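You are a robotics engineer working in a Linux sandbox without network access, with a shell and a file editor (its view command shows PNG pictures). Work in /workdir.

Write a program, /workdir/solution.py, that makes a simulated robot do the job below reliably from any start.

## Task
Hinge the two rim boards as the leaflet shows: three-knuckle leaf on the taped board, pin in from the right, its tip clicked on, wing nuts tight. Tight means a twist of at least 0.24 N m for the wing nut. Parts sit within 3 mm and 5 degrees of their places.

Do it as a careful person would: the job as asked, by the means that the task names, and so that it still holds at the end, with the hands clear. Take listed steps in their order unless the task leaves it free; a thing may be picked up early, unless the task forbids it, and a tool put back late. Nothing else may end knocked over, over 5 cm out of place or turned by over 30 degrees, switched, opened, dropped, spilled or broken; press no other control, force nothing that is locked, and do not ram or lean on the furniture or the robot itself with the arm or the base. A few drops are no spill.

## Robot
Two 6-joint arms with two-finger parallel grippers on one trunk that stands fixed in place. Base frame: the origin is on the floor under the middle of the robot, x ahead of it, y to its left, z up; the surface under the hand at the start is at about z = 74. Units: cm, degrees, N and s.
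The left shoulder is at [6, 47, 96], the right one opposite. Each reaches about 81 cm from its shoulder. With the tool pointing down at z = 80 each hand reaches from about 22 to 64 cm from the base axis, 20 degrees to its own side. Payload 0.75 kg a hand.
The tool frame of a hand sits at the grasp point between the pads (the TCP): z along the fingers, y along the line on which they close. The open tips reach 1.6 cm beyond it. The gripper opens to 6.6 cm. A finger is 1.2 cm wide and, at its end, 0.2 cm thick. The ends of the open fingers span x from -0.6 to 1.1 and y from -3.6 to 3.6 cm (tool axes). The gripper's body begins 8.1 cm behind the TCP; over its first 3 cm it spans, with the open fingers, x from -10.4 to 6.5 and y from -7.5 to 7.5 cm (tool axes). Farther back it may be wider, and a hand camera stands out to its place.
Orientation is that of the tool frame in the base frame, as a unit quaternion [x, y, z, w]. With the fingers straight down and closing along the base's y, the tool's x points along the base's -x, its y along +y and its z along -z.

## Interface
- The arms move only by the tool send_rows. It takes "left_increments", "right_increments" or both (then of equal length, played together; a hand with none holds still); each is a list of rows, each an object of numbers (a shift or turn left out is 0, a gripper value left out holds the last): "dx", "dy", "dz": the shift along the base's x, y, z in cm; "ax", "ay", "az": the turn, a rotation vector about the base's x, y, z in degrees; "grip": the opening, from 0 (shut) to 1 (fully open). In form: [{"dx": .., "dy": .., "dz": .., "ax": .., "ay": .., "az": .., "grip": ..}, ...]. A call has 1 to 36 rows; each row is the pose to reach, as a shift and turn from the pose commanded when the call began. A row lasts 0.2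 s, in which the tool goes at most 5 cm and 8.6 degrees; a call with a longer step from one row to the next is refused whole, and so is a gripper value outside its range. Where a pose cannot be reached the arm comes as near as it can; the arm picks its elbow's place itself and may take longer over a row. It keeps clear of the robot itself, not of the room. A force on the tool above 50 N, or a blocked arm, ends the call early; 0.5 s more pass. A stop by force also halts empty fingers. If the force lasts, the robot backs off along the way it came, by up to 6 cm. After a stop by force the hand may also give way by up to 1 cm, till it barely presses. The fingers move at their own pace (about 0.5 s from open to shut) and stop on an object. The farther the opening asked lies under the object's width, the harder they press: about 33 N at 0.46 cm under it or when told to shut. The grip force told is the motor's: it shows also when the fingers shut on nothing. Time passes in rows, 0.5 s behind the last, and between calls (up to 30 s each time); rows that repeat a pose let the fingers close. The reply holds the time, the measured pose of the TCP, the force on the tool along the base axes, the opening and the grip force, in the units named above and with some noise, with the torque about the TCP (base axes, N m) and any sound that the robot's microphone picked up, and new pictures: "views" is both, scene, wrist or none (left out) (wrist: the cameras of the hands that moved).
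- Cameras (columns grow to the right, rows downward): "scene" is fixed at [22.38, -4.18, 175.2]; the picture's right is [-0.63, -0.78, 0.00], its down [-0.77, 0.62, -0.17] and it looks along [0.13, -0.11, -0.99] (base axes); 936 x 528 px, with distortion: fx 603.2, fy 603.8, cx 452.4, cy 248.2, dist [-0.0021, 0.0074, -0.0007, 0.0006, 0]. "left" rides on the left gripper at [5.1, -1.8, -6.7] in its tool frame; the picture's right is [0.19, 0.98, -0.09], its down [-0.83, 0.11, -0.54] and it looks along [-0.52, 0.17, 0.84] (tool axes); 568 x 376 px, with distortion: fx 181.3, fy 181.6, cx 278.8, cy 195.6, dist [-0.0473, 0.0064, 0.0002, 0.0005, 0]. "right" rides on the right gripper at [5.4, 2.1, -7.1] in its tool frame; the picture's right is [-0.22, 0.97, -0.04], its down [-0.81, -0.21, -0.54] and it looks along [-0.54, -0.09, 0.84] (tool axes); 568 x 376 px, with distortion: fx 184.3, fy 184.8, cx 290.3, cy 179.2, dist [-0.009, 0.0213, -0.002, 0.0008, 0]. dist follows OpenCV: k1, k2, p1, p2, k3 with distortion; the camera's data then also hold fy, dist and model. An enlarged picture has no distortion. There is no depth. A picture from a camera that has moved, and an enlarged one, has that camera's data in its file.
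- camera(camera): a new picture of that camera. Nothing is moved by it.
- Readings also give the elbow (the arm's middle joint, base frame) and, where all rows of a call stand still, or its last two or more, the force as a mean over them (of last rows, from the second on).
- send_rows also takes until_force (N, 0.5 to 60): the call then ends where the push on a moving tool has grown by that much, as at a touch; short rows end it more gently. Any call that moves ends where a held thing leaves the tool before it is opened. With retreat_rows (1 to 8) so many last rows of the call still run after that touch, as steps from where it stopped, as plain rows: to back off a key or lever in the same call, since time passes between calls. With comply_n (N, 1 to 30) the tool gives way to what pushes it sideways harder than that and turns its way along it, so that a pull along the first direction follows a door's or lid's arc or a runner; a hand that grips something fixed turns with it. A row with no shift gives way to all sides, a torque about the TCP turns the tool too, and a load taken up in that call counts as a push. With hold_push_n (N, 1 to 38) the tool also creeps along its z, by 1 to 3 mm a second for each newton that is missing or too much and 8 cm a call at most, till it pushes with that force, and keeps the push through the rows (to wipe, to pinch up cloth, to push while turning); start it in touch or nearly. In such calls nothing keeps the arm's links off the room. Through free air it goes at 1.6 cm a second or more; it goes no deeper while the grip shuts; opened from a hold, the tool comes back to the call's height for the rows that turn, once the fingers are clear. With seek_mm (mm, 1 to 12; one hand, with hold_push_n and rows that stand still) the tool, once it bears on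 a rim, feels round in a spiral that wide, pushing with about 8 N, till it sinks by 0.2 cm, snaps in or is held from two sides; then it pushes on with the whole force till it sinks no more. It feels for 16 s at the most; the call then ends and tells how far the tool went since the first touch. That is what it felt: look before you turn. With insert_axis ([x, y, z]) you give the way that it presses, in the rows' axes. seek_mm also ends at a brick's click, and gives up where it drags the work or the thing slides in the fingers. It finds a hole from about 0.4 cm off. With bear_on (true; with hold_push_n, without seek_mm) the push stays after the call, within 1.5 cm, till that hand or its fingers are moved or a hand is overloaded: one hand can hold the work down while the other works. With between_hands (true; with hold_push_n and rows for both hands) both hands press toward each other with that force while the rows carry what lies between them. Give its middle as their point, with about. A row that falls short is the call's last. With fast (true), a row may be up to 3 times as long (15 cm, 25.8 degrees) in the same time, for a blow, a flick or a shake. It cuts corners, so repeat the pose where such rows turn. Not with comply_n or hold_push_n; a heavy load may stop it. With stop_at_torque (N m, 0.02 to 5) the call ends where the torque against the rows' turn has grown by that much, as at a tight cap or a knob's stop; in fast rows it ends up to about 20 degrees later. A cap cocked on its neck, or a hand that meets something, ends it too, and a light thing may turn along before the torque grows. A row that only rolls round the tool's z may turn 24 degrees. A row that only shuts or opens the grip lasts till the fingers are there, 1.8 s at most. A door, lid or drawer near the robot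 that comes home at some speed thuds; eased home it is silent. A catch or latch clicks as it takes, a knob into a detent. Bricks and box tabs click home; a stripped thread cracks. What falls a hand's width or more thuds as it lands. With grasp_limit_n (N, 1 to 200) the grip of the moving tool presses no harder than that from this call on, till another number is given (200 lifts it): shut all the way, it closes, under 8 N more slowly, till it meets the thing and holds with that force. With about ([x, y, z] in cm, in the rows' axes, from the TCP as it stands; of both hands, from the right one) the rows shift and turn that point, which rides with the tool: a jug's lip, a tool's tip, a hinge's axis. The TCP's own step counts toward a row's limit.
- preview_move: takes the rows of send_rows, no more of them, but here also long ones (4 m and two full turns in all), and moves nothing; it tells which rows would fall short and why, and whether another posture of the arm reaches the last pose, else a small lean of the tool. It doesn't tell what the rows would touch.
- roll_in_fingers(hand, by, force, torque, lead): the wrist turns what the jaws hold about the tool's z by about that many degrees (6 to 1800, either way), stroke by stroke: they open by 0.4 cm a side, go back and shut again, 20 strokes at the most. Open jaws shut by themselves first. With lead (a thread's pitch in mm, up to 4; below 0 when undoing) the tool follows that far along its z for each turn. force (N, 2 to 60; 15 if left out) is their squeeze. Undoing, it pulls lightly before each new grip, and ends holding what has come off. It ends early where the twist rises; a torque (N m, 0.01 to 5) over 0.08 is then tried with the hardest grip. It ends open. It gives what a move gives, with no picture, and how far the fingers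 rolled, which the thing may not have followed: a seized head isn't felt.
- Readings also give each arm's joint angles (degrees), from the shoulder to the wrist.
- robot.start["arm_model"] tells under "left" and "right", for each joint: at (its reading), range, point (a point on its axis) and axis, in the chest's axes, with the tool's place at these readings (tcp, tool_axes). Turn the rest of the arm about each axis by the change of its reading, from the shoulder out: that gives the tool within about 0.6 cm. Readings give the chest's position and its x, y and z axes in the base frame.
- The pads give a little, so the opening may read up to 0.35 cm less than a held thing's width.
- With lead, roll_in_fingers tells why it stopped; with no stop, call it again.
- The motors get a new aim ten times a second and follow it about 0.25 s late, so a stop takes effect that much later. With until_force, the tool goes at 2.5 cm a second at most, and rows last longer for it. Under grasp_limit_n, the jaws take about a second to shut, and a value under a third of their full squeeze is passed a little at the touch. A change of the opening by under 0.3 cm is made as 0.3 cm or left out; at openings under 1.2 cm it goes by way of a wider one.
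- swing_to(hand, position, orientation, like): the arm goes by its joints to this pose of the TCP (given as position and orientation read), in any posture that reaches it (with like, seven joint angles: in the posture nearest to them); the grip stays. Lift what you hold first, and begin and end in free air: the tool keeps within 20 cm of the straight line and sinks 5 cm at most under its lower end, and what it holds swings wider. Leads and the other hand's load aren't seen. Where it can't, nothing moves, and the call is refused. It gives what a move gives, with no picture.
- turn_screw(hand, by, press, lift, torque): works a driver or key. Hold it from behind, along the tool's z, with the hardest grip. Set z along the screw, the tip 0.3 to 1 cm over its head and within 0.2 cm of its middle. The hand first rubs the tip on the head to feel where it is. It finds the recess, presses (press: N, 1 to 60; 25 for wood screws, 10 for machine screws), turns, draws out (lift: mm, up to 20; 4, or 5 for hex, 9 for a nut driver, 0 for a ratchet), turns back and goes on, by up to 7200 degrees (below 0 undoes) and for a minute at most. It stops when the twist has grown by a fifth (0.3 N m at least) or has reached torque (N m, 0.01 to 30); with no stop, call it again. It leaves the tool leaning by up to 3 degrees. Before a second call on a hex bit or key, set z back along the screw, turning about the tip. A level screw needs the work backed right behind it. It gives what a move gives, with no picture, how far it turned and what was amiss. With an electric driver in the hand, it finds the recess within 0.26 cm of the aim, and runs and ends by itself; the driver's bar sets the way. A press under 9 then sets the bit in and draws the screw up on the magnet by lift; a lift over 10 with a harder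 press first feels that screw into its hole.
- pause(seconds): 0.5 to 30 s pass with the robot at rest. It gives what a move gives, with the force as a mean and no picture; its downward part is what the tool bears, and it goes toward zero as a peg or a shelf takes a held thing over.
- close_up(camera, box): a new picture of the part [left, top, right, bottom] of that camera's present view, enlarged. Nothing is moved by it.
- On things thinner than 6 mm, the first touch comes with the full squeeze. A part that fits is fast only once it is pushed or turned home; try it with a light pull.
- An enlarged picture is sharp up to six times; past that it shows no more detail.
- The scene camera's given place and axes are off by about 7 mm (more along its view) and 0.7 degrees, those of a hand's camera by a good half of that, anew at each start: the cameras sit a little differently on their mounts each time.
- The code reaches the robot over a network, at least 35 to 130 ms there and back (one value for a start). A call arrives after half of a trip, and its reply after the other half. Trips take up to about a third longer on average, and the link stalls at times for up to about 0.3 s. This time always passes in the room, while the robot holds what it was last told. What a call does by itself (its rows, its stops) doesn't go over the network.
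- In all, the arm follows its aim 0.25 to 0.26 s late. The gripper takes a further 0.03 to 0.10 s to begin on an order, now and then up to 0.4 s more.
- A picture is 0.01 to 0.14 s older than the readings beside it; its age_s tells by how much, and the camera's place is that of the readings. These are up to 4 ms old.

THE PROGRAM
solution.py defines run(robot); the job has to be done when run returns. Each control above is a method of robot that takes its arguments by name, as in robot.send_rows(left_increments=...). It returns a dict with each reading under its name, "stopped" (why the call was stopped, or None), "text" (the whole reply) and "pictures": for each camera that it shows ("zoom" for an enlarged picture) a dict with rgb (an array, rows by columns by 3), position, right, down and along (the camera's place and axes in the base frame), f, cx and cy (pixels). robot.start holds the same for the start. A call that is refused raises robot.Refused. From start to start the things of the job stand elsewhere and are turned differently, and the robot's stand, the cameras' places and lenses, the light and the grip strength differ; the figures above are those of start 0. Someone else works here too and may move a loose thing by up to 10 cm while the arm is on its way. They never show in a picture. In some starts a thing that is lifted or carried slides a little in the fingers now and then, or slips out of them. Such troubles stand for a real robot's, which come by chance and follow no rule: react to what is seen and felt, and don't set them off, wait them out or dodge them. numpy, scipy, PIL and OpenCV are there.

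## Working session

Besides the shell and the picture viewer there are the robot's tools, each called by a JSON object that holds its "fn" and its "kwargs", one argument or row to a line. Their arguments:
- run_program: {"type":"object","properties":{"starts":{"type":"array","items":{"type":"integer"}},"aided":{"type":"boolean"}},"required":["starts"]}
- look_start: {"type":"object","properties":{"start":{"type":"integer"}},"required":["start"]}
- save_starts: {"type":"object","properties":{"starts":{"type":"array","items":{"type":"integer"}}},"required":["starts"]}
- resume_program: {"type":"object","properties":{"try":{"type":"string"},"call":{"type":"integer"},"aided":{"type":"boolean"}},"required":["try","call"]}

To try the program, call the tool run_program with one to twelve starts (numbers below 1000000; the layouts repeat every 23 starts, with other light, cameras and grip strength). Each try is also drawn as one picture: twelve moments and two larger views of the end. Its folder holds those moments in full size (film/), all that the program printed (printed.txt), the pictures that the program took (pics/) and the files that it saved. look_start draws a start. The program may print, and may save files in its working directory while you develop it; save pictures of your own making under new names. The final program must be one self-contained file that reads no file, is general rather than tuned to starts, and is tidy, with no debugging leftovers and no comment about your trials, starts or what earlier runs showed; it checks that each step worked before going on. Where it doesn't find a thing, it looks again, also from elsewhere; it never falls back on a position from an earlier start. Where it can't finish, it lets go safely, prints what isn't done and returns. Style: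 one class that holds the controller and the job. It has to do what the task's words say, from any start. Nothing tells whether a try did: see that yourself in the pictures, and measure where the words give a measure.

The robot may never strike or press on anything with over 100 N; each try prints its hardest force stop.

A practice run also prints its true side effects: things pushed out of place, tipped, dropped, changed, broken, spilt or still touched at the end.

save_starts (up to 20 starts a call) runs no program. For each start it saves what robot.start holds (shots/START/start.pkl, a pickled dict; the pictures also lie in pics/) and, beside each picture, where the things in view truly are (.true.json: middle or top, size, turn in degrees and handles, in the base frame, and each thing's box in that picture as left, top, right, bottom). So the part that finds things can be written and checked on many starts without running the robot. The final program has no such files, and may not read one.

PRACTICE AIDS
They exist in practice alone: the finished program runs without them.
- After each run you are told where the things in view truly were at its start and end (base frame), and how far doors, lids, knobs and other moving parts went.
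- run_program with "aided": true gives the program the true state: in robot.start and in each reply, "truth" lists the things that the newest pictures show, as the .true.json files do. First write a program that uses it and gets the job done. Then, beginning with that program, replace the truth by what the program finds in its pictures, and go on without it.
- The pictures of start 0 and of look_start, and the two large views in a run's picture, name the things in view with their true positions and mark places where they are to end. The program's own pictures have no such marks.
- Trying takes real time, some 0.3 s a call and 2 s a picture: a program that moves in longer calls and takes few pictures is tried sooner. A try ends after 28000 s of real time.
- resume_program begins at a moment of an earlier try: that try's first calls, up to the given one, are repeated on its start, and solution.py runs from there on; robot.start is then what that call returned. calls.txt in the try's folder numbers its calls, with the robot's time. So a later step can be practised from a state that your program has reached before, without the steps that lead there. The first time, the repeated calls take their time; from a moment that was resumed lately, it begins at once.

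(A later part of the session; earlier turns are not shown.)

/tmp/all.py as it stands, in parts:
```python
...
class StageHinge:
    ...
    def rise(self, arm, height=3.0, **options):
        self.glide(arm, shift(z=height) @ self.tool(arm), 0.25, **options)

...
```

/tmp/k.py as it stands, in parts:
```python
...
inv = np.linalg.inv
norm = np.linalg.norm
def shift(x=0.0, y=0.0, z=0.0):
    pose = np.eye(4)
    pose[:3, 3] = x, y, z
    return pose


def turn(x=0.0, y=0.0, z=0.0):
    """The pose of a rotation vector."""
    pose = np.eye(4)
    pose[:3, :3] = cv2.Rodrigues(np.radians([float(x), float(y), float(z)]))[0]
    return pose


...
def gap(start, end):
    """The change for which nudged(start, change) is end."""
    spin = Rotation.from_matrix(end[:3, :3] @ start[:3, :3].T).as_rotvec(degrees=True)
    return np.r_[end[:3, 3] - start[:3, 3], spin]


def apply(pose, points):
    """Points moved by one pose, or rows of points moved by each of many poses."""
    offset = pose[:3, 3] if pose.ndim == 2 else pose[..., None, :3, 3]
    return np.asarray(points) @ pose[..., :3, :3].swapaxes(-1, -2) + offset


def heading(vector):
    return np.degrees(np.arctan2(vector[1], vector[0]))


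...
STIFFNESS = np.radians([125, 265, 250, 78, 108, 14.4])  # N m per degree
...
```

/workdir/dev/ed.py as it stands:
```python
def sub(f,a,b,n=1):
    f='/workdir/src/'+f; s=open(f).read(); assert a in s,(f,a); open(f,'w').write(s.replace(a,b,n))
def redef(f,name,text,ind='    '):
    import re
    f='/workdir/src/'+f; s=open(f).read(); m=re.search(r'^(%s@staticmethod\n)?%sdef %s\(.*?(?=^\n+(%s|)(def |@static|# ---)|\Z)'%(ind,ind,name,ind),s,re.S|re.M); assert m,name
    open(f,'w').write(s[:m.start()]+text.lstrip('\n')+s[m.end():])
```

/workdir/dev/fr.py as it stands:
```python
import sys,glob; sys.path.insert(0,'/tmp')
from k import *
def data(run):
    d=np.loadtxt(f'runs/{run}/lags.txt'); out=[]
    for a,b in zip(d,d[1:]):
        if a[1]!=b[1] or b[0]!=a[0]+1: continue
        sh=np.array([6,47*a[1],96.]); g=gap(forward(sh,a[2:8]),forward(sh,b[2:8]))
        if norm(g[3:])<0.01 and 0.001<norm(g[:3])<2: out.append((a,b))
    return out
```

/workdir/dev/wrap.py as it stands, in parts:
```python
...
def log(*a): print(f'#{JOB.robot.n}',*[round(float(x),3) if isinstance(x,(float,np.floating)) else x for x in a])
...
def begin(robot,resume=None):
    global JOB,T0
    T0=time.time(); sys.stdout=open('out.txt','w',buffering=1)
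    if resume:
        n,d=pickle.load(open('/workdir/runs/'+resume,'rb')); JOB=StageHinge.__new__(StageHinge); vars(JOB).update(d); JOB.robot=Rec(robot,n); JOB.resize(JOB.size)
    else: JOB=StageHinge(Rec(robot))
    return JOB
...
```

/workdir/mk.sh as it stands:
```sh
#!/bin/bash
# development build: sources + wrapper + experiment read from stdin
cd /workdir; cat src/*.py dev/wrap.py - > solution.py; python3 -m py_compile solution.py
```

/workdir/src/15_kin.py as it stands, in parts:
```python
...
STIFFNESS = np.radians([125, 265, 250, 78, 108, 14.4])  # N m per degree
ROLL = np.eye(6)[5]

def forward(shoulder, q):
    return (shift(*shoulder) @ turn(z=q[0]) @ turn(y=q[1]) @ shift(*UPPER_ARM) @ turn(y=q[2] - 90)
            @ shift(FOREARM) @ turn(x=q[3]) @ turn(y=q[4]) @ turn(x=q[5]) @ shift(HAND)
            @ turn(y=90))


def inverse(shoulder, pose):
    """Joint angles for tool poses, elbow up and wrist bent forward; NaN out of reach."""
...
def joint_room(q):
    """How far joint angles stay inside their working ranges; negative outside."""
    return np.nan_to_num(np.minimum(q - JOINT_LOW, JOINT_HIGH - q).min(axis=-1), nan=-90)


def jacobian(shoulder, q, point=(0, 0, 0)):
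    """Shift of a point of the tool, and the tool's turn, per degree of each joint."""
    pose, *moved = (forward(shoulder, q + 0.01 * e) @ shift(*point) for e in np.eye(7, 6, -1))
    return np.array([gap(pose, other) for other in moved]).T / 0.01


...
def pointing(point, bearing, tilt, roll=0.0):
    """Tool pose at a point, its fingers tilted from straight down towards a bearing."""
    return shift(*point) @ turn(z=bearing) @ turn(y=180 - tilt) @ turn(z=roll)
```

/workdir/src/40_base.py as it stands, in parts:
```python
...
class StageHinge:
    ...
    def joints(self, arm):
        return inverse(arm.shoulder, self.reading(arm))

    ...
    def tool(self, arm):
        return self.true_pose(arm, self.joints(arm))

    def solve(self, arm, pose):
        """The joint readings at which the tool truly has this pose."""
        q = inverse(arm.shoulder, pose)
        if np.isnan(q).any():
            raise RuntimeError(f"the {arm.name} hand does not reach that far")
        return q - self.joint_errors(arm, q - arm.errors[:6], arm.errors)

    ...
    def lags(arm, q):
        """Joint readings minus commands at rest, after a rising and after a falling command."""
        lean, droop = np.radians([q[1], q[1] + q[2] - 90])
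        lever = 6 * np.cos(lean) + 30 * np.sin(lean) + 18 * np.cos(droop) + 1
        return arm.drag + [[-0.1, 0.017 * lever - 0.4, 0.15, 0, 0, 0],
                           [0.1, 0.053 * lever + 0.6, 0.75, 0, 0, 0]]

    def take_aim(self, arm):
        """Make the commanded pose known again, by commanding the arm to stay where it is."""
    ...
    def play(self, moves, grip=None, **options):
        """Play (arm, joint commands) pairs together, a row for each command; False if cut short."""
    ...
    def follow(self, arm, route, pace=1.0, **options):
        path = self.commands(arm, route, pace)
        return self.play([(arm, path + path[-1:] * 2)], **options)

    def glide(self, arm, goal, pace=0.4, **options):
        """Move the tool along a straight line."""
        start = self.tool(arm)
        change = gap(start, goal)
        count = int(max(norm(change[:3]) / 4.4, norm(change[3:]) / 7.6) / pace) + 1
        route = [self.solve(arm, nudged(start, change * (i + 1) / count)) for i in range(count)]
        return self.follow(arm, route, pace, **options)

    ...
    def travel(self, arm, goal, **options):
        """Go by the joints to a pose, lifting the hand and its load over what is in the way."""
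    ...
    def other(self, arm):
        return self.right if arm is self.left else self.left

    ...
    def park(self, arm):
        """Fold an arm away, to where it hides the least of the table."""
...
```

```bash
cd /workdir && cat dev/ed.py && python3 - <<'E'
import sys; sys.path.insert(0,'dev')
from ed import *
redef('40_base.py','trim','')
redef('40_base.py','settle','''
    def sink(self, arm, target, point, within, depth=0.0):
        """Ease a point of the tool down to a target, and on by depth; gives its last height.

        The shoulder sinks in small steps until it is blocked, while waist and wrist keep the
        point centred. Commanded turns are followed coarsely, so the commands only shift: the
        turn that these joints make is taken back within the friction band of the elbow.
        """
        self.take_aim(arm)
        least, pressed, waited, band = np.inf, 0.0, 0, 0.15
        while True:
            q, miss = self.joints(arm), target - apply(self.tool(arm), point)
            height, aside = -miss[2], miss[:2] * (miss[2] < -0.05)
            pressed = max(0.0, pressed - 2 * max(0.0, least - height))
            least = min(least, height)
            log('  creep sink', height, miss[:2], pressed, (q - arm.aim)[:3])  # DEV
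            if height + depth < 0.06 or pressed > (0.5 if height < 0.25 else 1.2):
                return height
            spare = max(0.0, height - 0.35)
            waited = waited + 1 if norm(aside) > within + 0.2 * spare and waited < 6 else 0
            ahead = 0.0 if waited else min(height + depth, 0.12 + 0.3 * spare, 0.3)
            pressed += ahead
            slopes = jacobian(arm.shoulder, arm.aim)
            truly = jacobian(arm.shoulder, q + arm.errors[:6], point)
            system = np.vstack([truly[:2] * [1, height > 0.05, 0, 1, 1, 1], slopes[3:], truly[2] * SHOULDER])
            step = np.linalg.solve(system, np.r_[0.8 * aside.clip(-0.4, 0.4), 0, 0, 0, -ahead])
            aim = inverse(arm.shoulder, shift(*slopes[:3] @ step) @ forward(arm.shoulder, arm.aim))
            rest = q[2] - self.lags(arm, q)[:, 2].mean()
            if abs(aim[2] - rest) > band:
                aim[2] = rest
            band = 0.5 if height > 0.3 else 0.7
            if not self.play([(arm, [aim])]):
                return (apply(self.tool(arm), point) - target)[2]
''')
sub('15_kin.py','ROLL = np.eye(6)[5]','SHOULDER, ROLL = np.eye(6)[[1, 5]]')
E
sed -n '/def glide/,/def creep/p' src/40_base.py | head -14
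./mk.sh <<E
def run(robot):
    j=begin(robot); rng=np.random.default_rng(1)
    for a in j.arms:
        j.park(j.other(a)); n=0
        while n<10:
            p=np.array([rng.uniform(32,58),rng.uniform(-14,14),88.])
            T=pointing(p,heading(p-a.shoulder)+rng.uniform(-35,35),rng.uniform(0,50),rng.uniform(-180,180))
            if joint_room(inverse(a.shoulder,T))<3: continue
            n+=1; pt=np.array([.3,0,2.2])
            j.ceiling=j.ceiling*0+80
            j.travel(a,shift(z=2)@T); j.glide(a,shift(z=.8)@T,.1)
            print('TRY',a.name,j.joints(a).round())
            j.sink(a,apply(T,pt),pt,.045,.15)
            j.rise(a)
E
cat > dev/sk.py <<'E'
import sys,re,glob,numpy as np
for f in sorted(glob.glob(f'runs/{sys.argv[1]}*/out.txt')):
    out=[]
    for t in open(f).read().split('TRY')[1:]:
        r=np.array([[float(x) for x in re.findall(r'-?\d+\.\d*',l)] for l in t.split('\n') if 'sink' in l])
        i=np.argmax(r[:,0]<0.05); a,b=r[max(i-1,0)],r[i]; w=np.clip((a[0]-.0)/(a[0]-b[0]+1e-9),0,1); e=a[1:3]*(1-w)+b[1:3]*w
        out.append(f'{len(r)}:{np.hypot(*e)*100:.0f}')
    print(f,' '.join(out))
E
```

```text
def sub(f,a,b,n=1):
    f='/workdir/src/'+f; s=open(f).read(); assert a in s,(f,a); open(f,'w').write(s.replace(a,b,n))
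def redef(f,name,text,ind='    '):
    import re
    f='/workdir/src/'+f; s=open(f).read(); m=re.search(r'^(%s@staticmethod\n)?%sdef %s\(.*?(?=^\n+(%s|)(def |@static|# ---)|\Z)'%(ind,ind,name,ind),s,re.S|re.M); assert m,name
    open(f,'w').write(s[:m.start()]+text.lstrip('\n')+s[m.end():])
    def glide(self, arm, goal, pace=0.4, **options):
        """Move the tool along a straight line."""
        start = self.tool(arm)
        change = gap(start, goal)
        count = int(max(norm(change[:3]) / 4.4, norm(change[3:]) / 7.6) / pace) + 1
        route = [self.solve(arm, nudged(start, change * (i + 1) / count)) for i in range(count)]
        return self.follow(arm, route, pace, **options)


    def sink(self, arm, target, point, within, depth=0.0):
        """Ease a point of the tool down to a target, and on by depth; gives its last height.

        The shoulder sinks in small steps until it is blocked, while waist and wrist keep the
        point centred. Commanded turns are followed coarsely, so the commands only shift: the
```

{"fn": "run_program", "kwargs": {
  "starts": [1,8],
  "aided": true
}}

```text
start 1: the program ran to its end; ended at 484 s after 435 calls; force stops 0; side effects: none; picture: runs/037_start1/film.png
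truly, at the start (base frame, cm): three-knuckle stage hinge leaf middle [43.2, 21.3, 76.7], turned -55.0 degrees; two-knuckle stage hinge leaf middle [55.3, 18.2, 76.7], turned 89.0 degrees; ball-head pin middle [29.5, -1.2, 75.7], turned -4.0 degrees; pin tip middle [35.8, 11.2, 75.1], turned -10.0 degrees; wing nut middle [30.2, -11.8, 74.8], turned 17.0 degrees; wing nut middle [35.1, -18.7, 74.8], turned 77.0 degrees; wing nut middle [40.1, -9.8, 74.8], turned -75.0 degrees; wing nut middle [39.3, -22.1, 74.8], turned -93.0 degrees; pin rest middle [29.4, -1.5, 75.1], turned -94.0 degrees; leaf rest middle [49.5, 19.5, 75.1], turned -108.0 degrees; cross screwdriver middle [49.4, 30.1, 75.7], turned -14.0 degrees; leaflet middle [66.5, -3.2, 86.8], turned -104.0 degrees; cross-head screw middle [52.8, 36.7, 76.1], turned -100.0 degrees; cross-head screw middle [56.2, 36.1, 76.1], turned -100.0 degrees
truly, at the end (base frame, cm): three-knuckle stage hinge leaf middle [43.2, 21.3, 76.7], turned -55.0 degrees; two-knuckle stage hinge leaf middle [55.3, 18.2, 76.7], turned 89.0 degrees; ball-head pin middle [29.5, -1.2, 75.7], turned -4.0 degrees; pin tip middle [35.8, 11.2, 75.1], turned -10.0 degrees; wing nut middle [30.2, -11.8, 74.8], turned 17.0 degrees; wing nut middle [35.1, -18.7, 74.8], turned 77.0 degrees; wing nut middle [40.1, -9.8, 74.8], turned -75.0 degrees; wing nut middle [39.3, -22.1, 74.8], turned -93.0 degrees; pin rest middle [29.4, -1.5, 75.1], turned -94.0 degrees; leaflet middle [66.5, -3.2, 86.8], turned -104.0 degrees; wedge middle [47.3, 47.1, 75.0], turned -7.0 degrees; eye hook middle [46.9, 61.3, 76.3], turned -62.0 degrees; cross-head screw middle [52.8, 36.7, 76.1], turned -100.0 degrees; cross screwdriver middle [49.4, 30.1,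 75.7], turned -14.0 degrees; leaf rest middle [49.5, 19.5, 75.1], turned -108.0 degrees; cross-head screw middle [56.2, 36.1, 76.1], turned -100.0 degrees

start 8: the program ran to its end; ended at 449 s after 397 calls; force stops 0; side effects: none; picture: runs/037_start8/film.png
truly, at the start (base frame, cm): three-knuckle stage hinge leaf middle [35.0, 25.6, 77.1], turned -102.0 degrees; two-knuckle stage hinge leaf middle [46.4, 25.2, 77.1], turned 76.0 degrees; ball-head pin middle [32.2, 0.8, 76.1], turned -14.0 degrees; pin tip middle [28.1, -8.3, 75.4], turned 118.0 degrees; wing nut middle [47.3, -10.9, 75.3], turned -45.0 degrees; wing nut middle [33.3, -8.9, 75.3], turned -75.0 degrees; wing nut middle [41.9, -5.3, 75.5], turned -168.0 degrees; wing nut middle [40.6, -10.9, 75.3], turned -20.0 degrees; leaf rest middle [40.3, 25.1, 75.5], turned -96.0 degrees; pin rest middle [32.1, 0.6, 75.6], turned -104.0 degrees; cross screwdriver middle [44.3, 34.1, 76.1], turned 0.0 degrees; cross-head screw middle [39.4, 42.2, 76.6], turned -98.0 degrees; cross-head screw middle [42.8, 41.7, 76.6], turned -98.0 degrees; cross-head screw middle [36.0, 42.6, 76.6], turned -98.0 degrees; cross-head screw middle [46.1, 41.3, 76.6], turned -98.0 degrees; screw block middle [41.1, 41.9, 75.6], turned -98.0 degrees
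truly, at the end (base frame, cm): three-knuckle stage hinge leaf middle [35.0, 25.6, 77.1], turned -102.0 degrees; two-knuckle stage hinge leaf middle [46.4, 25.2, 77.1], turned 76.0 degrees; ball-head pin middle [32.2, 0.8, 76.1], turned -14.0 degrees; pin tip middle [28.1, -8.3, 75.4], turned 118.0 degrees; wing nut middle [47.3, -10.9, 75.3], turned -45.0 degrees; wing nut middle [33.3, -8.9, 75.3], turned -75.0 degrees; wing nut middle [41.9, -5.3, 75.5], turned -168.0 degrees; wing nut middle [40.6, -10.9, 75.3], turned -20.0 degrees; pin rest middle [32.1, 0.6, 75.6], turned -104.0 degrees; cross-head screw middle [36.0, 42.6, 76.6], turned -98.0 degrees; wedge middle [32.1, 50.9, 75.5], turned 19.0 degrees; cross-head screw middle [39.4, 42.2, 76.6], turned -98.0 degrees; cross-head screw middle [42.8, 41.7, 76.6], turned -98.0 degrees; screw block middle [41.1, 41.9, 75.6], turned -98.0 degrees; cross-head screw middle [46.1, 41.3, 76.6], turned -98.0 degrees; cross screwdriver middle [44.3, 34.1, 76.1], turned 0.0 degrees
```

```bash
cd /workdir && python3 dev/sk.py 037; head -45 runs/037_start1/out.txt | tr -s ' ' | sed 's/creep sink//' | cut -c1-80
```

```text
runs/037_start1/out.txt 12:15 12:4 8:2 20:14 24:7 48:7 15:4 21:4 11:5 18:12 15:9 9:12 14:7 9:17 10:8 6:19 32:4 18:4 24:11 64:17
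runs/037_start8/out.txt 14:1 18:4 14:14 19:9 19:7 21:4 20:4 21:17 29:8 37:11 15:7 18:7 8:14 6:8 9:1 23:8 26:14 12:1 7:5 16:3
TRY left [-32. 22. 109. -74. 26. 29.]
#5  0.738 [0.01 0.07] 0.0 [-0.03 0.31 -0.1 ]
#6  0.578 [-0.03 0.06] 0.0 [-0.04 0.31 0.41]
#7  0.425 [-0.07 -0.03] 0.0 [0.06 0.28 0.66]
#8  0.398 [-0.09 -0.05] 0.0 [0.06 0.27 0.69]
#9  0.418 [-0.11 -0.04] 0.0 [0.15 0.27 0.81]
#10  0.441 [-0.11 -0.01] 0.0 [0.26 0.27 0.44]
#11  0.377 [-0.02 0.06] 0.0 [0.19 0.32 0.68]
#12  0.323 [0.02 0.03] 0.0 [0.12 0.32 0.83]
#13  0.323 [0.02 0.02] 0.12 [0.1 0.18 0.91]
#14  -0.023 [ 0.12 -0.11] 0.0 [0.13 0.32 0.37]
#15  -0.073 [ 0.12 -0.1 ] 0.02 [0.1 0.25 0.53]
#16  -0.13 [ 0.13 -0.07] 0.0 [0.09 0.26 0.65]
TRY left [ -44. 24. 95. -7. 34. -158.]
#19  0.734 [0.05 0.01] 0.0 [ 0.04 0.33 -0.08]
#20  0.627 [0.01 0.12] 0.022 [-0.02 0.29 0.36]
#21  0.465 [-0.01 0.04] 0.0 [-0.02 0.41 0.66]
#22  0.425 [-0.01 0.04] 0.075 [-0.04 0.29 0.85]
#23  0.292 [-0.01 0.05] 0.0 [-0.11 0.33 0.33]
#24  0.292 [-0.03 0.03] 0.0 [-0.11 0.33 0.43]
#25  0.117 [-0.04 -0.01] 0.0 [-0.03 0.42 0.53]
#26  0.067 [-0.04 -0.02] 0.02 [0.01 0.33 0.69]
#27  -0.067 [ 0. -0.05] 0.0 [-0. 0.31 0.84]
#28  -0.077 [ 0. -0.05] 0.063 [-0. 0.23 0.94]
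#29  -0.077 [ 0. -0.05] 0.137 [-0. 0.15 1.01]
#30  -0.197 [-0.06 -0.01] 0.0 [0.01 0.3 0.97]
TRY left [-42. 41. 69. -18. 33. -44.]
#33  0.714 [0.09 0.05] 0.0 [-0.1 0.53 -0.18]
#34  0.626 [-0.03 0.03] 0.054 [-0.17 0.46 0.44]
#35  0.353 [-0. 0.01] 0.0 [-0.22 0.46 0.81]
#36  0.353 [-0. 0.01] 0.121 [-0.22 0.35 0.89]
#37  0.124 [0.03 0.07] 0.0 [-0.18 0.51 0.41]
#38  0.124 [-0. 0.04] 0.0 [-0.19 0.52 0.47]
#39  0.061 [0.03 0.04] 0.0 [-0.25 0.49 0.51]
#40  -0.101 [-0.02 -0.02] 0.0 [-0.23 0.63 0.54]
TRY left [-57. 54. 44. 10. 44. 25.]
#43  0.746 [-0.11 -0.14] 0.0 [ 0.09 0.56 -0.12]
#44  0.533 [-0.05 -0.08] 0.0 [0.23 0.77 0.4 ]
#45  0.575 [-0.03 -0.02] 0.0 [0.25 0.75 0.33]
#46  0.462 [0.05 0.03] 0.047 [0.23 0.75 0.25]
#47  0.412 [0.04 0.03] 0.101 [0.2 0.67 0.31]
#48  0.362 [0.05 0.03] 0.14 [0.15 0.57 0.45]
#49  0.362 [0.05 0.03] 0.14 [0.11 0.57 0.45]
#50  0.408 [0.02 0.08] 0.14 [0.04 0.53 0.54]
#51  0.345 [0.02 0.08] 0.105 [-0.05 0.69 0.46]
```

```bash
cd /workdir && cat > dev/hyp.py <<E
import sys; sys.path.insert(0,'dev')
from fr import *
import itertools
np.set_printoptions(precision=3,suppress=True,linewidth=250)
d=np.loadtxt('runs/036_start1/lags.txt'); d=d[d[:,1]==-1][1:]
sh=np.array([6,-47,96.])
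A=np.array([forward(sh,r[2:8])[:3,:3] for r in d])
M=np.array([forward(sh,np.r_[r[2:5],r[11:14]])[:3,:3] for r in d])
Ji=np.array([np.linalg.inv(jacobian(sh,r[2:8]))[3:,3:] for r in d]); obs=d[:,11:14]-d[:,5:8]
Rot=Rotation
H={}
def svd(M): u,_,v=np.linalg.svd(M); return u@v
H['svd']=lambda R:svd(R.round(2))
def gs(R,a,b):
    M=R.round(2); O=np.zeros_like(R); O[...,a]=M[...,a]/norm(M[...,a],axis=-1,keepdims=True); v=M[...,b]-O[...,a]*(O[...,a]*M[...,b]).sum(-1,keepdims=True); O[...,b]=v/norm(v,axis=-1,keepdims=True); c=3-a-b; O[...,c]=np.cross(O[...,(c+1)%3],O[...,(c+2)%3]); return O
for a,b in itertools.permutations(range(3),2):
    H[f'col{a}{b}']=lambda R,a=a,b=b:gs(R,a,b)
H['row01']=lambda R:gs(R.swapaxes(1,2),0,1).swapaxes(1,2)
for n,F in dict(I=turn(),y=turn(y=90),z=turn(z=90),x=turn(x=90),Y=turn(y=180),X=turn(x=180),ym=turn(y=-90)).items():
    F=F[:3,:3]
    H['quat'+n]=lambda R,F=F:Rot.from_quat(Rot.from_matrix(R@F).as_quat().round(2)).as_matrix()@F.T
    for st in (.01,np.radians(1)): H[f'rv{n}{st:.3f}']=lambda R,F=F,st=st:Rot.from_rotvec((Rot.from_matrix(R@F).as_rotvec()/st).round()*st).as_matrix()@F.T
for s in ('xyz','zyx','yxz','zxy'):
    for st in (np.degrees(.01),1): H[f'{s}{st:.2f}']=lambda R,s=s,st=st:Rot.from_euler(s,st*(Rot.from_matrix(R).as_euler(s,degrees=True)/st).round(),degrees=True).as_matrix()
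rng=np.random.default_rng(0); offs=np.vstack([[0,0,0],rng.uniform(-.45,.45,(700,3))])
O=Rot.from_rotvec(offs,degrees=True).as_matrix()
R=(A[None]@O[:,None]).reshape(-1,3,3); res=[]
for k,h in H.items():
    D=h(R)@R.swapaxes(1,2); w=np.degrees(np.stack([D[:,2,1],D[:,0,2],D[:,1,0]],-1)).reshape(len(O),-1,3)
    p=np.diff(np.einsum('nij,onj->oni',Ji,w),axis=1).reshape(len(O),-1); o=np.diff(obs,axis=0).ravel()
    c=p@o/norm(p,axis=1)/norm(o); res.append((round(c.max(),2),k,offs[c.argmax()],round(c[0],2)))
for r in sorted(res,key=lambda r:-r[0])[:6]: print(*r)
E
time python3 dev/hyp.py
```

```text
0.39 quatI [ 0.067 -0.351 -0.217] -0.16
0.39 quaty [ 0.336 -0.025  0.371] 0.07
0.39 quatY [ 0.067 -0.351 -0.217] -0.16
0.39 quatX [ 0.067 -0.351 -0.217] -0.16
0.39 quatym [ 0.336 -0.025  0.371] 0.07
0.39 zxy1.00 [ 0.266 -0.053 -0.413] 0.29
real	0m3.191s
user	0m3.246s
sys	0m0.104s
```

```bash
cd /workdir && ./mk.sh <<E
def run(robot):
    j=begin(robot); a=j.right
    j.park(j.left)
    q0=np.array([39.6,38,72,44,33.5,104.])
    j.follow(a,[q0-[0,4,0,0,0,0],q0],0.5)
    def sw(aim):
        pose=forward(a.shoulder,aim); j.state=j.robot.swing_to(hand=a.name,position=pose[:3,3].tolist(),orientation=Rotation.from_matrix(pose[:3,:3]).as_quat().tolist()); a.aim=aim
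    for jt,st,n in ((1,0.1,25),(2,0.06,25)):
        print('joint',jt,st); b=j.joints(a)
        for i in range(n):
            sw(a.aim+st*np.eye(6)[jt])
            print(' ',j.joints(a)-b,'lag',(j.joints(a)-a.aim)[jt].round(2))
    q0=np.array([0,10,90,0,80,0.])
    j.follow(a,[q0],0.5)
    for jt,st,n in ((4,0.07,28),(4,-0.07,22),(5,0.1,26)):
        print('joint',jt,st); b=j.joints(a)
        for i in range(n):
            j.play([(a,[a.aim+st*np.eye(6)[jt]])])
            print(' ',j.joints(a)-b,'lag',(j.joints(a)-a.aim)[jt].round(2))
E
cat > dev/pl.py <<E
import re,numpy as np,cv2,sys
rows=[];marks=[]
for l in open(sys.argv[1]):
    if l.startswith('joint'): marks.append((len(rows),l.strip())); continue
    m=re.findall(r'-?\d+\.\d*',l)
    if len(m)==7: rows.append(list(map(float,m)))
r=np.array(rows); im=np.full((450,1300,3),255,'u1')
cols=[(0,0,0),(0,0,255),(0,160,0),(255,0,255),(255,0,0),(0,200,200)]
for v in np.arange(-1.5,3.1,.5): y=int(300-v*90); cv2.line(im,(0,y),(1300,y),(220,220,220)); cv2.putText(im,str(v),(0,y),0,.4,(0,0,0))
for i,t in marks: cv2.line(im,(30+10*i,0),(30+10*i,600),(150,150,150)); cv2.putText(im,t,(32+10*i,15),0,.4,(0,0,0))
for k in range(6):
    for i in range(len(r)): cv2.circle(im,(35+10*i,int(300-r[i,k]*90)),2,cols[k],-1)
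cv2.imwrite('dev/a.png',im)
E
```

```text
(no output)
```

{"fn": "run_program", "kwargs": {
  "starts": [0],
  "aided": true
}}

```text
start 0: the program ran to its end; ended at 121 s after 131 calls; force stops 0; side effects: none; picture: runs/038_start0/film.png
truly, at the start (base frame, cm): three-knuckle stage hinge leaf middle [39.2, 6.2, 76.5], turned 98.0 degrees; two-knuckle stage hinge leaf middle [49.8, 1.9, 76.5], turned 103.0 degrees; ball-head pin middle [32.1, -16.1, 75.4], turned -29.0 degrees; pin tip middle [38.1, -4.3, 74.7], turned 93.0 degrees; wing nut middle [38.1, -30.6, 74.6], turned 141.0 degrees; wing nut middle [27.6, -30.3, 74.6], turned 11.0 degrees; wing nut middle [46.8, -37.0, 74.6], turned -66.0 degrees; wing nut middle [51.3, -44.2, 74.6], turned -33.0 degrees; pin rest middle [32.0, -16.3, 74.9], turned -119.0 degrees; leaf rest middle [45.0, 3.4, 74.9], turned -110.0 degrees; cross screwdriver middle [47.0, 15.8, 75.4], turned -44.0 degrees; cross-head screw middle [54.7, 22.8, 75.9], turned -79.0 degrees; wedge middle [44.0, 30.8, 74.8], turned -55.0 degrees; cross-head screw middle [58.0, 23.4, 75.9], turned -79.0 degrees; screw block middle [59.7, 23.7, 74.9], turned -79.0 degrees
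truly, at the end (base frame, cm): three-knuckle stage hinge leaf middle [39.2, 6.2, 76.5], turned 98.0 degrees; two-knuckle stage hinge leaf middle [49.8, 1.9, 76.5], turned 103.0 degrees; ball-head pin middle [32.1, -16.1, 75.4], turned -29.0 degrees; pin tip middle [38.1, -4.3, 74.7], turned 93.0 degrees; wing nut middle [38.1, -30.6, 74.6], turned 141.0 degrees; wing nut middle [27.6, -30.3, 74.6], turned 11.0 degrees; wing nut middle [46.8, -37.0, 74.6], turned -66.0 degrees; wing nut middle [51.3, -44.2, 74.6], turned -33.0 degrees; eye hook middle [45.6, 45.9, 76.1], turned -51.0 degrees; wedge middle [44.0, 30.8, 74.8], turned -55.0 degrees; hanger block middle [63.4, 51.5, 78.2], turned 167.0 degrees; pin rest middle [32.0, -16.3, 74.9], turned -119.0 degrees; cross screwdriver middle [47.0, 15.8, 75.4], turned -44.0 degrees; cross-head screw middle [54.7, 22.8, 75.9], turned -79.0 degrees; leaflet middle [71.3, -15.5, 86.7], turned -93.0 degrees; cross-head screw middle [58.0, 23.4, 75.9], turned -79.0 degrees
```

```bash
cd /workdir && python3 dev/pl.py runs/038_start0/out.txt; grep -v lag runs/038_start0/out.txt | head -5 | cut -c1-200
```

```text
joint 1 0.1
joint 2 0.06
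joint 4 0.07
joint 4 -0.07
joint 5 0.1
```

View /workdir/dev/a.png

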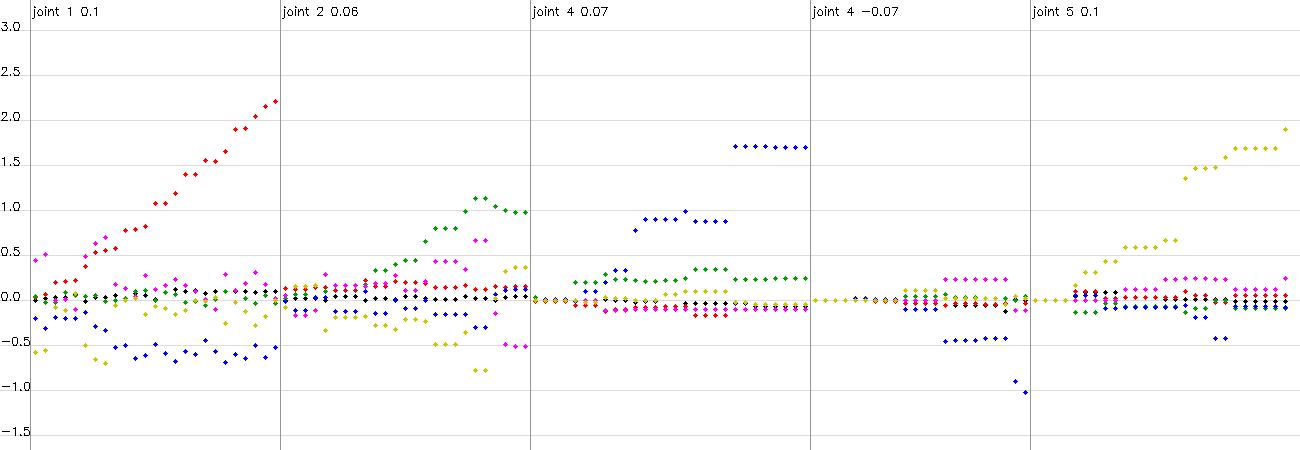

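```bash
cd /workdir && python3 - <<E
import sys; sys.path.insert(0,'dev')
from fr import *
d=np.loadtxt('runs/037_start1/lags.txt')[40:165]
im=np.full((750,1300,3),255,'u1')
for n,j in enumerate((0,1,2,3,4)):
    base=None
    for i in range(1,len(d)):
        a,b=d[i-1],d[i]; sh=np.array([6,47*b[1],96.]); g=gap(forward(sh,a[2:8]),forward(sh,b[2:8]))
        if norm(g[:3])>.9 or base is None: base=(b[2+j],b[8+j]); cv2.line(im,(10*i,0),(10*i,750),(0,0,0))
        elif norm(g[3:])>.01: cv2.line(im,(10*i-4,150*n),(10*i-4,150*n+150),(200,200,200))
        k=(120,60,80,60,60)[n]; o=(75,140,75,75,25)[n]
        cv2.circle(im,(10*i,int(150*n+o-k*(b[2+j]-base[0]))),2,(255,0,0),-1); cv2.circle(im,(10*i,int(150*n+o-k*(b[8+j]-base[1]))),2,(0,0,255),-1)
cv2.imwrite('dev/a.png',im)
E
```

```text
(no output)
```

View /workdir/dev/a.png

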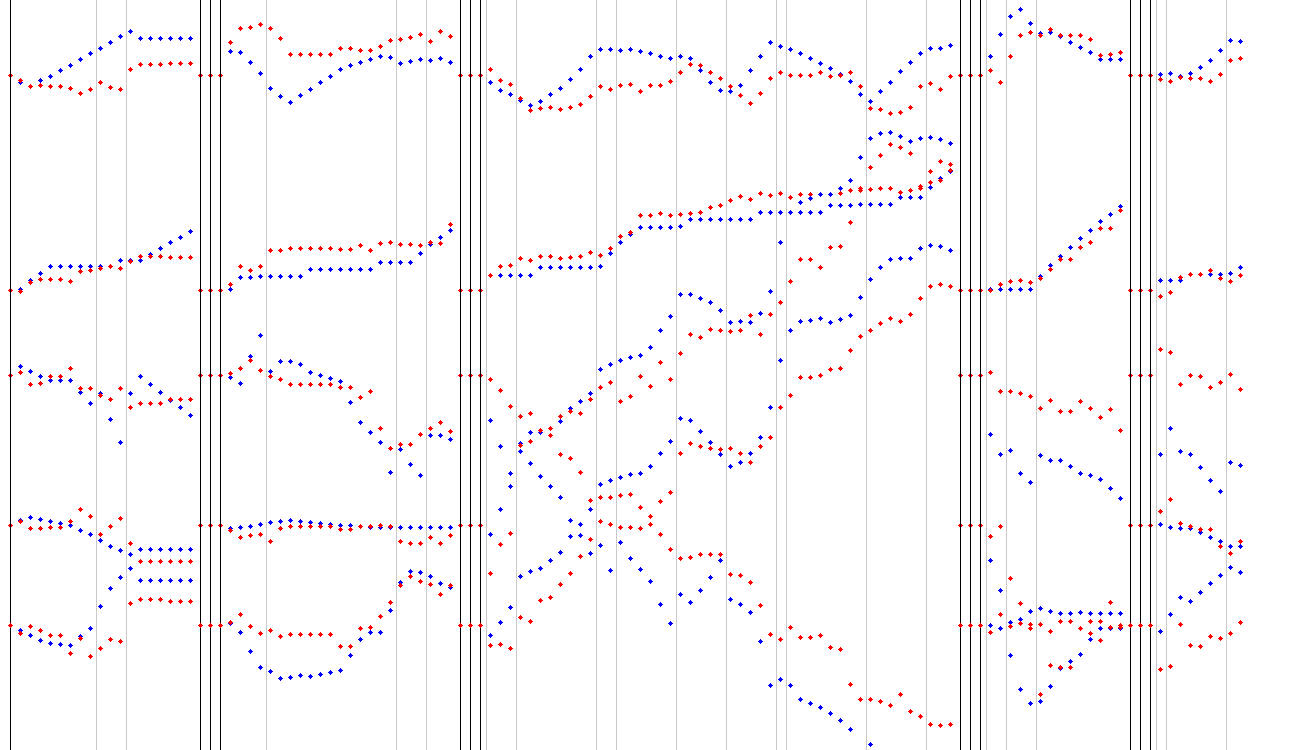

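```bash
cd /workdir && cat >> dev/fr.py <<E
def true_aim(r):
    sh=np.array([6,47*r[1],96.]); q=r[8:14]; J=jacobian(sh,q)
    tau=-(np.degrees(J[:3]).T@r[14:17]/100+J[3:].T@r[17:20])
    return q+tau/STIFFNESS
E
python3 - <<E
import sys; sys.path.insert(0,'dev')
from fr import *
d=np.loadtxt('runs/038_start0/lags.txt'); d=d[d[:,1]==-1][1:]
e=np.loadtxt('runs/036_start1/lags.txt'); e=e[e[:,1]==-1][31:86]
d=np.vstack([d,e]); sh=np.array([6,-47,96.])
im=np.full((600,1340,3),255,'u1')
for n,j in enumerate((3,4,5)):
    for v in (-.5,0,.5): cv2.line(im,(0,int(200*n+100-v*110)),(1340,int(200*n+100-v*110)),(220,220,220))
    for i,r in enumerate(d):
        t=true_aim(r)
        cv2.circle(im,(5+10*i,int(200*n+100-110*(t[j]-r[2+j]))),2,(0,150,0),-1); cv2.circle(im,(5+10*i,int(200*n+100-110*(t[j]-r[8+j]))),2,(0,0,255),-1)
for i in (29,51,77,102): cv2.line(im,(10*i,0),(10*i,600),(0,0,0))
cv2.imwrite('dev/a.png',im)
E
```

```text
(no output)
```

View /workdir/dev/a.png

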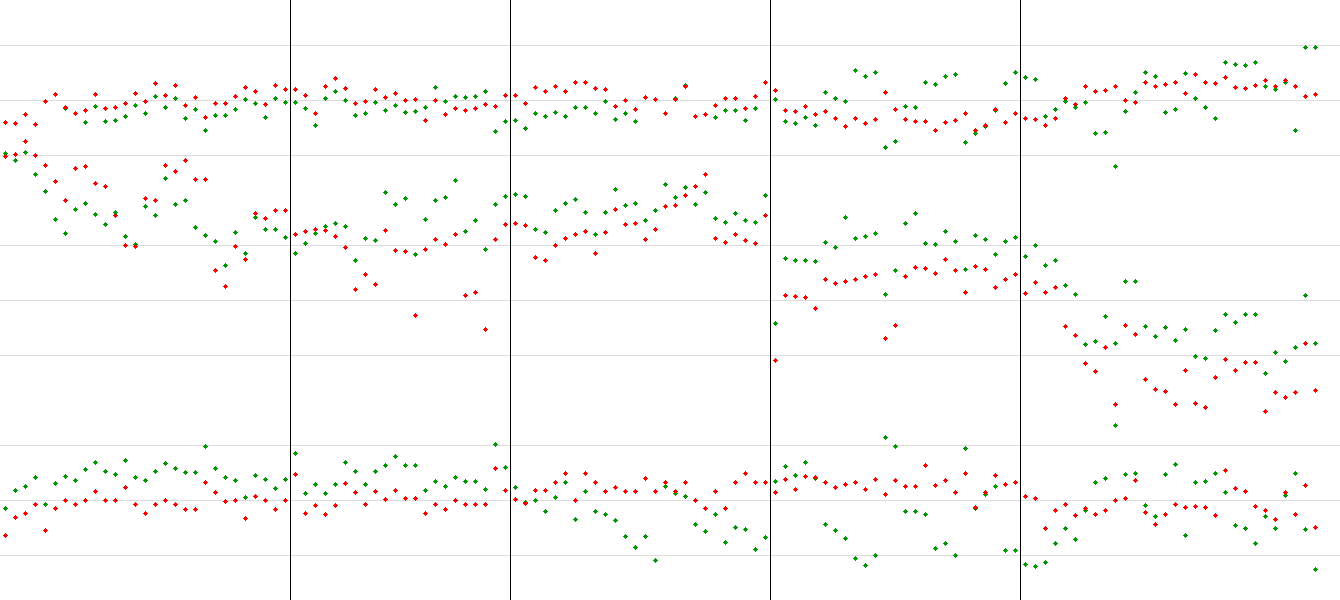

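```bash
cd /workdir && ./mk.sh <<E
def run(robot):
    j=begin(robot); a=j.right
    j.park(j.left)
    q0=np.array([39.6,38,72,44,33.5,104.])
    j.follow(a,[q0-[0,4,0,0,0,0],q0],0.5)
    for jt,st,n in ((1,0,8),(1,0.1,20),(2,0.06,24),(2,-0.06,28),(4,0.07,22),(4,-0.07,22)):
        print('joint',jt,st); b=j.joints(a)
        for i in range(n):
            aim=a.aim+st*np.eye(6)[jt]
            j.play([(a,[aim+2*ROLL,aim,aim])])
            print(' ',j.joints(a)-b,'lag',(j.joints(a)-a.aim)[jt].round(2))
            print('R',*j.state['right_joint angles'],file=open('ja.txt','a'))
E
```

```text
(no output)
```

{"fn": "resume_program", "kwargs": {
  "try": "036_start1",
  "call": 1,
  "aided": true
}}

```text
start 1: the program crashed; ended at 1 s after 0 calls; force stops 0; side effects: none; picture: runs/039_start1/film.png
truly, at the start (base frame, cm): three-knuckle stage hinge leaf middle [43.2, 21.3, 76.7], turned -55.0 degrees; two-knuckle stage hinge leaf middle [55.3, 18.2, 76.7], turned 89.0 degrees; ball-head pin middle [29.5, -1.2, 75.7], turned -4.0 degrees; pin tip middle [35.8, 11.2, 75.1], turned -10.0 degrees; wing nut middle [30.2, -11.8, 74.8], turned 17.0 degrees; wing nut middle [35.1, -18.7, 74.8], turned 77.0 degrees; wing nut middle [40.1, -9.8, 74.8], turned -75.0 degrees; wing nut middle [39.3, -22.1, 74.8], turned -93.0 degrees; pin rest middle [29.4, -1.5, 75.1], turned -94.0 degrees; leaf rest middle [49.5, 19.5, 75.1], turned -108.0 degrees; cross screwdriver middle [49.4, 30.1, 75.7], turned -14.0 degrees; leaflet middle [66.5, -3.2, 86.8], turned -104.0 degrees; cross-head screw middle [52.8, 36.7, 76.1], turned -100.0 degrees; cross-head screw middle [56.2, 36.1, 76.1], turned -100.0 degrees
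truly, at the end (base frame, cm): three-knuckle stage hinge leaf middle [43.2, 21.3, 76.7], turned -55.0 degrees; two-knuckle stage hinge leaf middle [55.3, 18.2, 76.7], turned 89.0 degrees; ball-head pin middle [29.5, -1.2, 75.7], turned -4.0 degrees; pin tip middle [35.8, 11.2, 75.1], turned -10.0 degrees; wing nut middle [30.2, -11.8, 74.8], turned 17.0 degrees; wing nut middle [35.1, -18.7, 74.8], turned 77.0 degrees; wing nut middle [40.1, -9.8, 74.8], turned -75.0 degrees; wing nut middle [39.3, -22.1, 74.8], turned -93.0 degrees; pin rest middle [29.4, -1.5, 75.1], turned -94.0 degrees; leaf rest middle [49.5, 19.5, 75.1], turned -108.0 degrees; cross screwdriver middle [49.4, 30.1, 75.7], turned -14.0 degrees; leaflet middle [66.5, -3.2, 86.8], turned -104.0 degrees; cross-head screw middle [52.8, 36.7, 76.1], turned -100.0 degrees; cross-head screw middle [56.2, 36.1, 76.1], turned -100.0 degrees
Traceback (most recent call last):
  File "solution.py", line 1948, in run
    j=begin(robot); a=j.right
  File "solution.py", line 1919, in begin
    else: JOB=StageHinge(Rec(robot))
              ~~~~~~~~~~^^^^^^^^^^^^
  File "solution.py", line 559, in __init__
    self.scene_pose = make_view(self.lenses["scene"]).pose
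                                ~~~~~~~~~~~^^^^^^^^^
KeyError: 'scene'
```

```bash
cd /workdir && python3 dev/pl.py runs/039_start1/out.txt; sed -n '9,28p' runs/039_start1/ja.txt | tr '\n' '|'
```

```text
sed: can't read runs/039_start1/ja.txt: No such file or directory
```

{"fn": "run_program", "kwargs": {
  "starts": [1],
  "aided": true
}}

```text
start 1: the program ran to its end; ended at 161 s after 128 calls; force stops 0; side effects: none; picture: runs/040_start1/film.png
truly, at the start (base frame, cm): three-knuckle stage hinge leaf middle [43.2, 21.3, 76.7], turned -55.0 degrees; two-knuckle stage hinge leaf middle [55.3, 18.2, 76.7], turned 89.0 degrees; ball-head pin middle [29.5, -1.2, 75.7], turned -4.0 degrees; pin tip middle [35.8, 11.2, 75.1], turned -10.0 degrees; wing nut middle [30.2, -11.8, 74.8], turned 17.0 degrees; wing nut middle [35.1, -18.7, 74.8], turned 77.0 degrees; wing nut middle [40.1, -9.8, 74.8], turned -75.0 degrees; wing nut middle [39.3, -22.1, 74.8], turned -93.0 degrees; pin rest middle [29.4, -1.5, 75.1], turned -94.0 degrees; leaf rest middle [49.5, 19.5, 75.1], turned -108.0 degrees; cross screwdriver middle [49.4, 30.1, 75.7], turned -14.0 degrees; leaflet middle [66.5, -3.2, 86.8], turned -104.0 degrees; cross-head screw middle [52.8, 36.7, 76.1], turned -100.0 degrees; cross-head screw middle [56.2, 36.1, 76.1], turned -100.0 degrees
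truly, at the end (base frame, cm): three-knuckle stage hinge leaf middle [43.2, 21.3, 76.7], turned -55.0 degrees; two-knuckle stage hinge leaf middle [55.3, 18.2, 76.7], turned 89.0 degrees; ball-head pin middle [29.5, -1.2, 75.7], turned -4.0 degrees; pin tip middle [35.8, 11.2, 75.1], turned -10.0 degrees; wing nut middle [30.2, -11.8, 74.8], turned 17.0 degrees; wing nut middle [35.1, -18.7, 74.8], turned 77.0 degrees; wing nut middle [40.1, -9.8, 74.8], turned -75.0 degrees; wing nut middle [39.3, -22.1, 74.8], turned -93.0 degrees; leaflet middle [66.5, -3.2, 86.8], turned -104.0 degrees; leaf rest middle [49.5, 19.5, 75.1], turned -108.0 degrees; pin rest middle [29.4, -1.5, 75.1], turned -94.0 degrees; wedge middle [47.3, 47.1, 75.0], turned -7.0 degrees; eye hook middle [46.9, 61.3, 76.3], turned -62.0 degrees; cross screwdriver middle [49.4, 30.1, 75.7], turned -14.0 degrees; cross-head screw middle [52.8, 36.7, 76.1], turned -100.0 degrees; cross-head screw middle [56.2, 36.1, 76.1], turned -100.0 degrees
```

```bash
cd /workdir && python3 dev/pl.py runs/040_start1/out.txt; sed -n '9,28p' runs/040_start1/ja.txt | tr '\n' '|'
```

```text
R 39.5 38.3 0.0 71.4 44.0 33.7 103.8|R 39.5 38.6 0.0 71.2 43.4 33.9 104.9|R 39.5 38.6 0.0 71.2 44.2 33.9 103.9|R 39.5 38.7 0.0 71.3 43.7 33.9 104.4|R 39.5 38.7 0.0 71.3 43.8 33.8 104.1|R 39.5 38.9 0.0 71.3 44.1 33.6 104.0|R 39.5 39.0 0.0 71.3 44.0 33.6 104.4|R 39.5 39.1 0.0 71.3 44.0 33.5 104.3|R 39.5 39.1 0.0 71.3 43.7 33.6 104.5|R 39.5 39.4 0.0 71.3 43.6 33.6 104.5|R 39.5 39.7 0.0 71.2 43.5 33.8 104.5|R 39.5 39.7 0.0 71.2 43.9 33.8 104.6|R 39.5 39.7 0.0 71.2 44.3 33.8 103.6|R 39.5 39.8 0.0 71.2 43.7 33.7 104.4|R 39.5 39.9 0.0 71.2 43.4 33.7 104.8|R 39.5 39.9 0.0 71.2 43.9 33.8 104.5|R 39.5 39.9 0.0 71.2 43.9 33.7 104.4|R 39.5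 39.9 0.0 71.4 44.2 33.4 104.1|R 39.5 40.1 0.0 71.4 43.8 33.5 104.0|R 39.5 40.2 0.0 71.4 44.1 33.5 104.3|
```

View /workdir/dev/a.png

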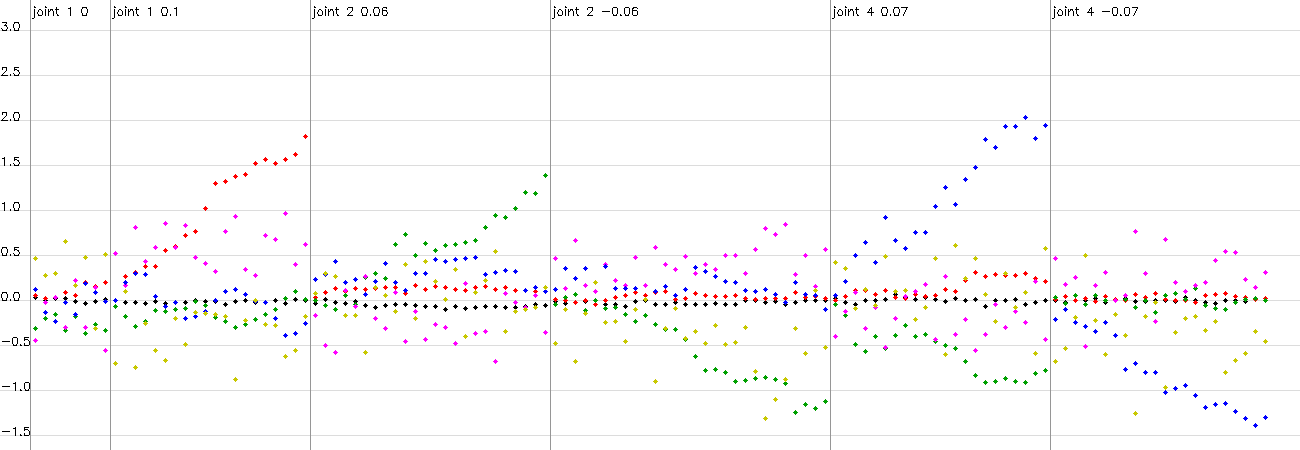

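```bash
cd /workdir && python3 - <<'E'
import sys; sys.path.insert(0,'dev')
from ed import *
redef('40_base.py','sink','''
    def sink(self, arm, target, point, within, depth=0.0):
        """Ease a point of the tool down to a target, and on by depth; gives its last height.

        The shoulder sinks in small steps until it bears lightly on something. Waist and elbow
        meanwhile bring the point on to the shoulder's arc through the target.
        """
        self.take_aim(arm)
        lowest, pressed, waited = -np.inf, 0.0, 0
        while True:
            q, miss = self.joints(arm), target - apply(self.tool(arm), point)
            slopes = jacobian(arm.shoulder, q + arm.errors[:6], point)[:3, :3]
            height, aside = -miss[2], norm(miss - slopes[:, 1] * miss[2] / slopes[2, 1])
            pressed = max(0.0, pressed - 2 * max(0.0, q[1] - lowest))
            lowest, spare = max(lowest, q[1]), max(0.0, height - 0.3)
            log('  creep sink', height, (miss - slopes[:, 1] * miss[2] / slopes[2, 1])[:2], pressed, (q - arm.aim)[:3])  # DEV
            astray = height > -0.1 and aside > within + 0.3 * spare and waited < 16
            if height + depth < 0.06 or not astray and pressed > (0.5 if height < 0.25 else 1.1):
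                return height
            step = np.zeros(6)
            if height > -0.1:
                step[:3] = 0.6 * np.linalg.solve(slopes, miss).clip(-0.7, 0.7)
            if astray:
                rising, falling = self.lags(arm, q)
                slack = q - arm.aim - np.where(step > 0, rising, falling)
                step += slack * (slack * step > 0) * np.minimum(1, np.abs(step) / 0.15)
            step[1] = 0.0 if astray else min(height + depth, 0.13 + 0.3 * spare, 0.3)
            pressed, waited = pressed + step[1], waited + astray
            if not self.play([(arm, [arm.aim + step])]):
                return (apply(self.tool(arm), point) - target)[2]
''')
sub('15_kin.py','SHOULDER, ROLL = np.eye(6)[[1, 5]]','ROLL = np.eye(6)[5]')
sub('40_base.py','**options)\n\n\n    def sink','**options)\n\n    def sink')
E
cat > dev/x_sink.py <<E
def run(robot):
    j=begin(robot); rng=np.random.default_rng(1)
    for a in j.arms:
        j.park(j.other(a)); n=0
        while n<10:
            p=np.array([rng.uniform(32,58),rng.uniform(-14,14),88.])
            T=pointing(p,heading(p-a.shoulder)+rng.uniform(-35,35),rng.uniform(0,50),rng.uniform(-180,180))
            if joint_room(inverse(a.shoulder,T))<3: continue
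            n+=1; pt=np.array([.3,0,2.2])
            j.ceiling=j.ceiling*0+80
            j.travel(a,shift(z=2)@T); j.glide(a,shift(z=.8)@T,.1)
            print('TRY',a.name,j.joints(a).round())
            j.sink(a,apply(T,pt),pt,.07,.15)
            j.rise(a)
E
./mk.sh < dev/x_sink.py
cat > dev/sk.py <<'E'
import sys,re,glob,numpy as np
for f in sorted(glob.glob(f'runs/{sys.argv[1]}*/out.txt')):
    out=[]
    for t in open(f).read().split('TRY')[1:]:
        r=np.array([[float(x) for x in re.findall(r'-?\d+\.\d*',l)] for l in t.split('\n') if 'sink' in l])
        e=np.hypot(r[:,1],r[:,2])[r[:,0]<.12]
        out.append(f'{len(r)}:'+','.join(f'{x*100:.0f}' for x in e)+f'@{r[-1,0]:.2f}')
    print(f,'  '.join(out))
E
```

```text
(no output)
```

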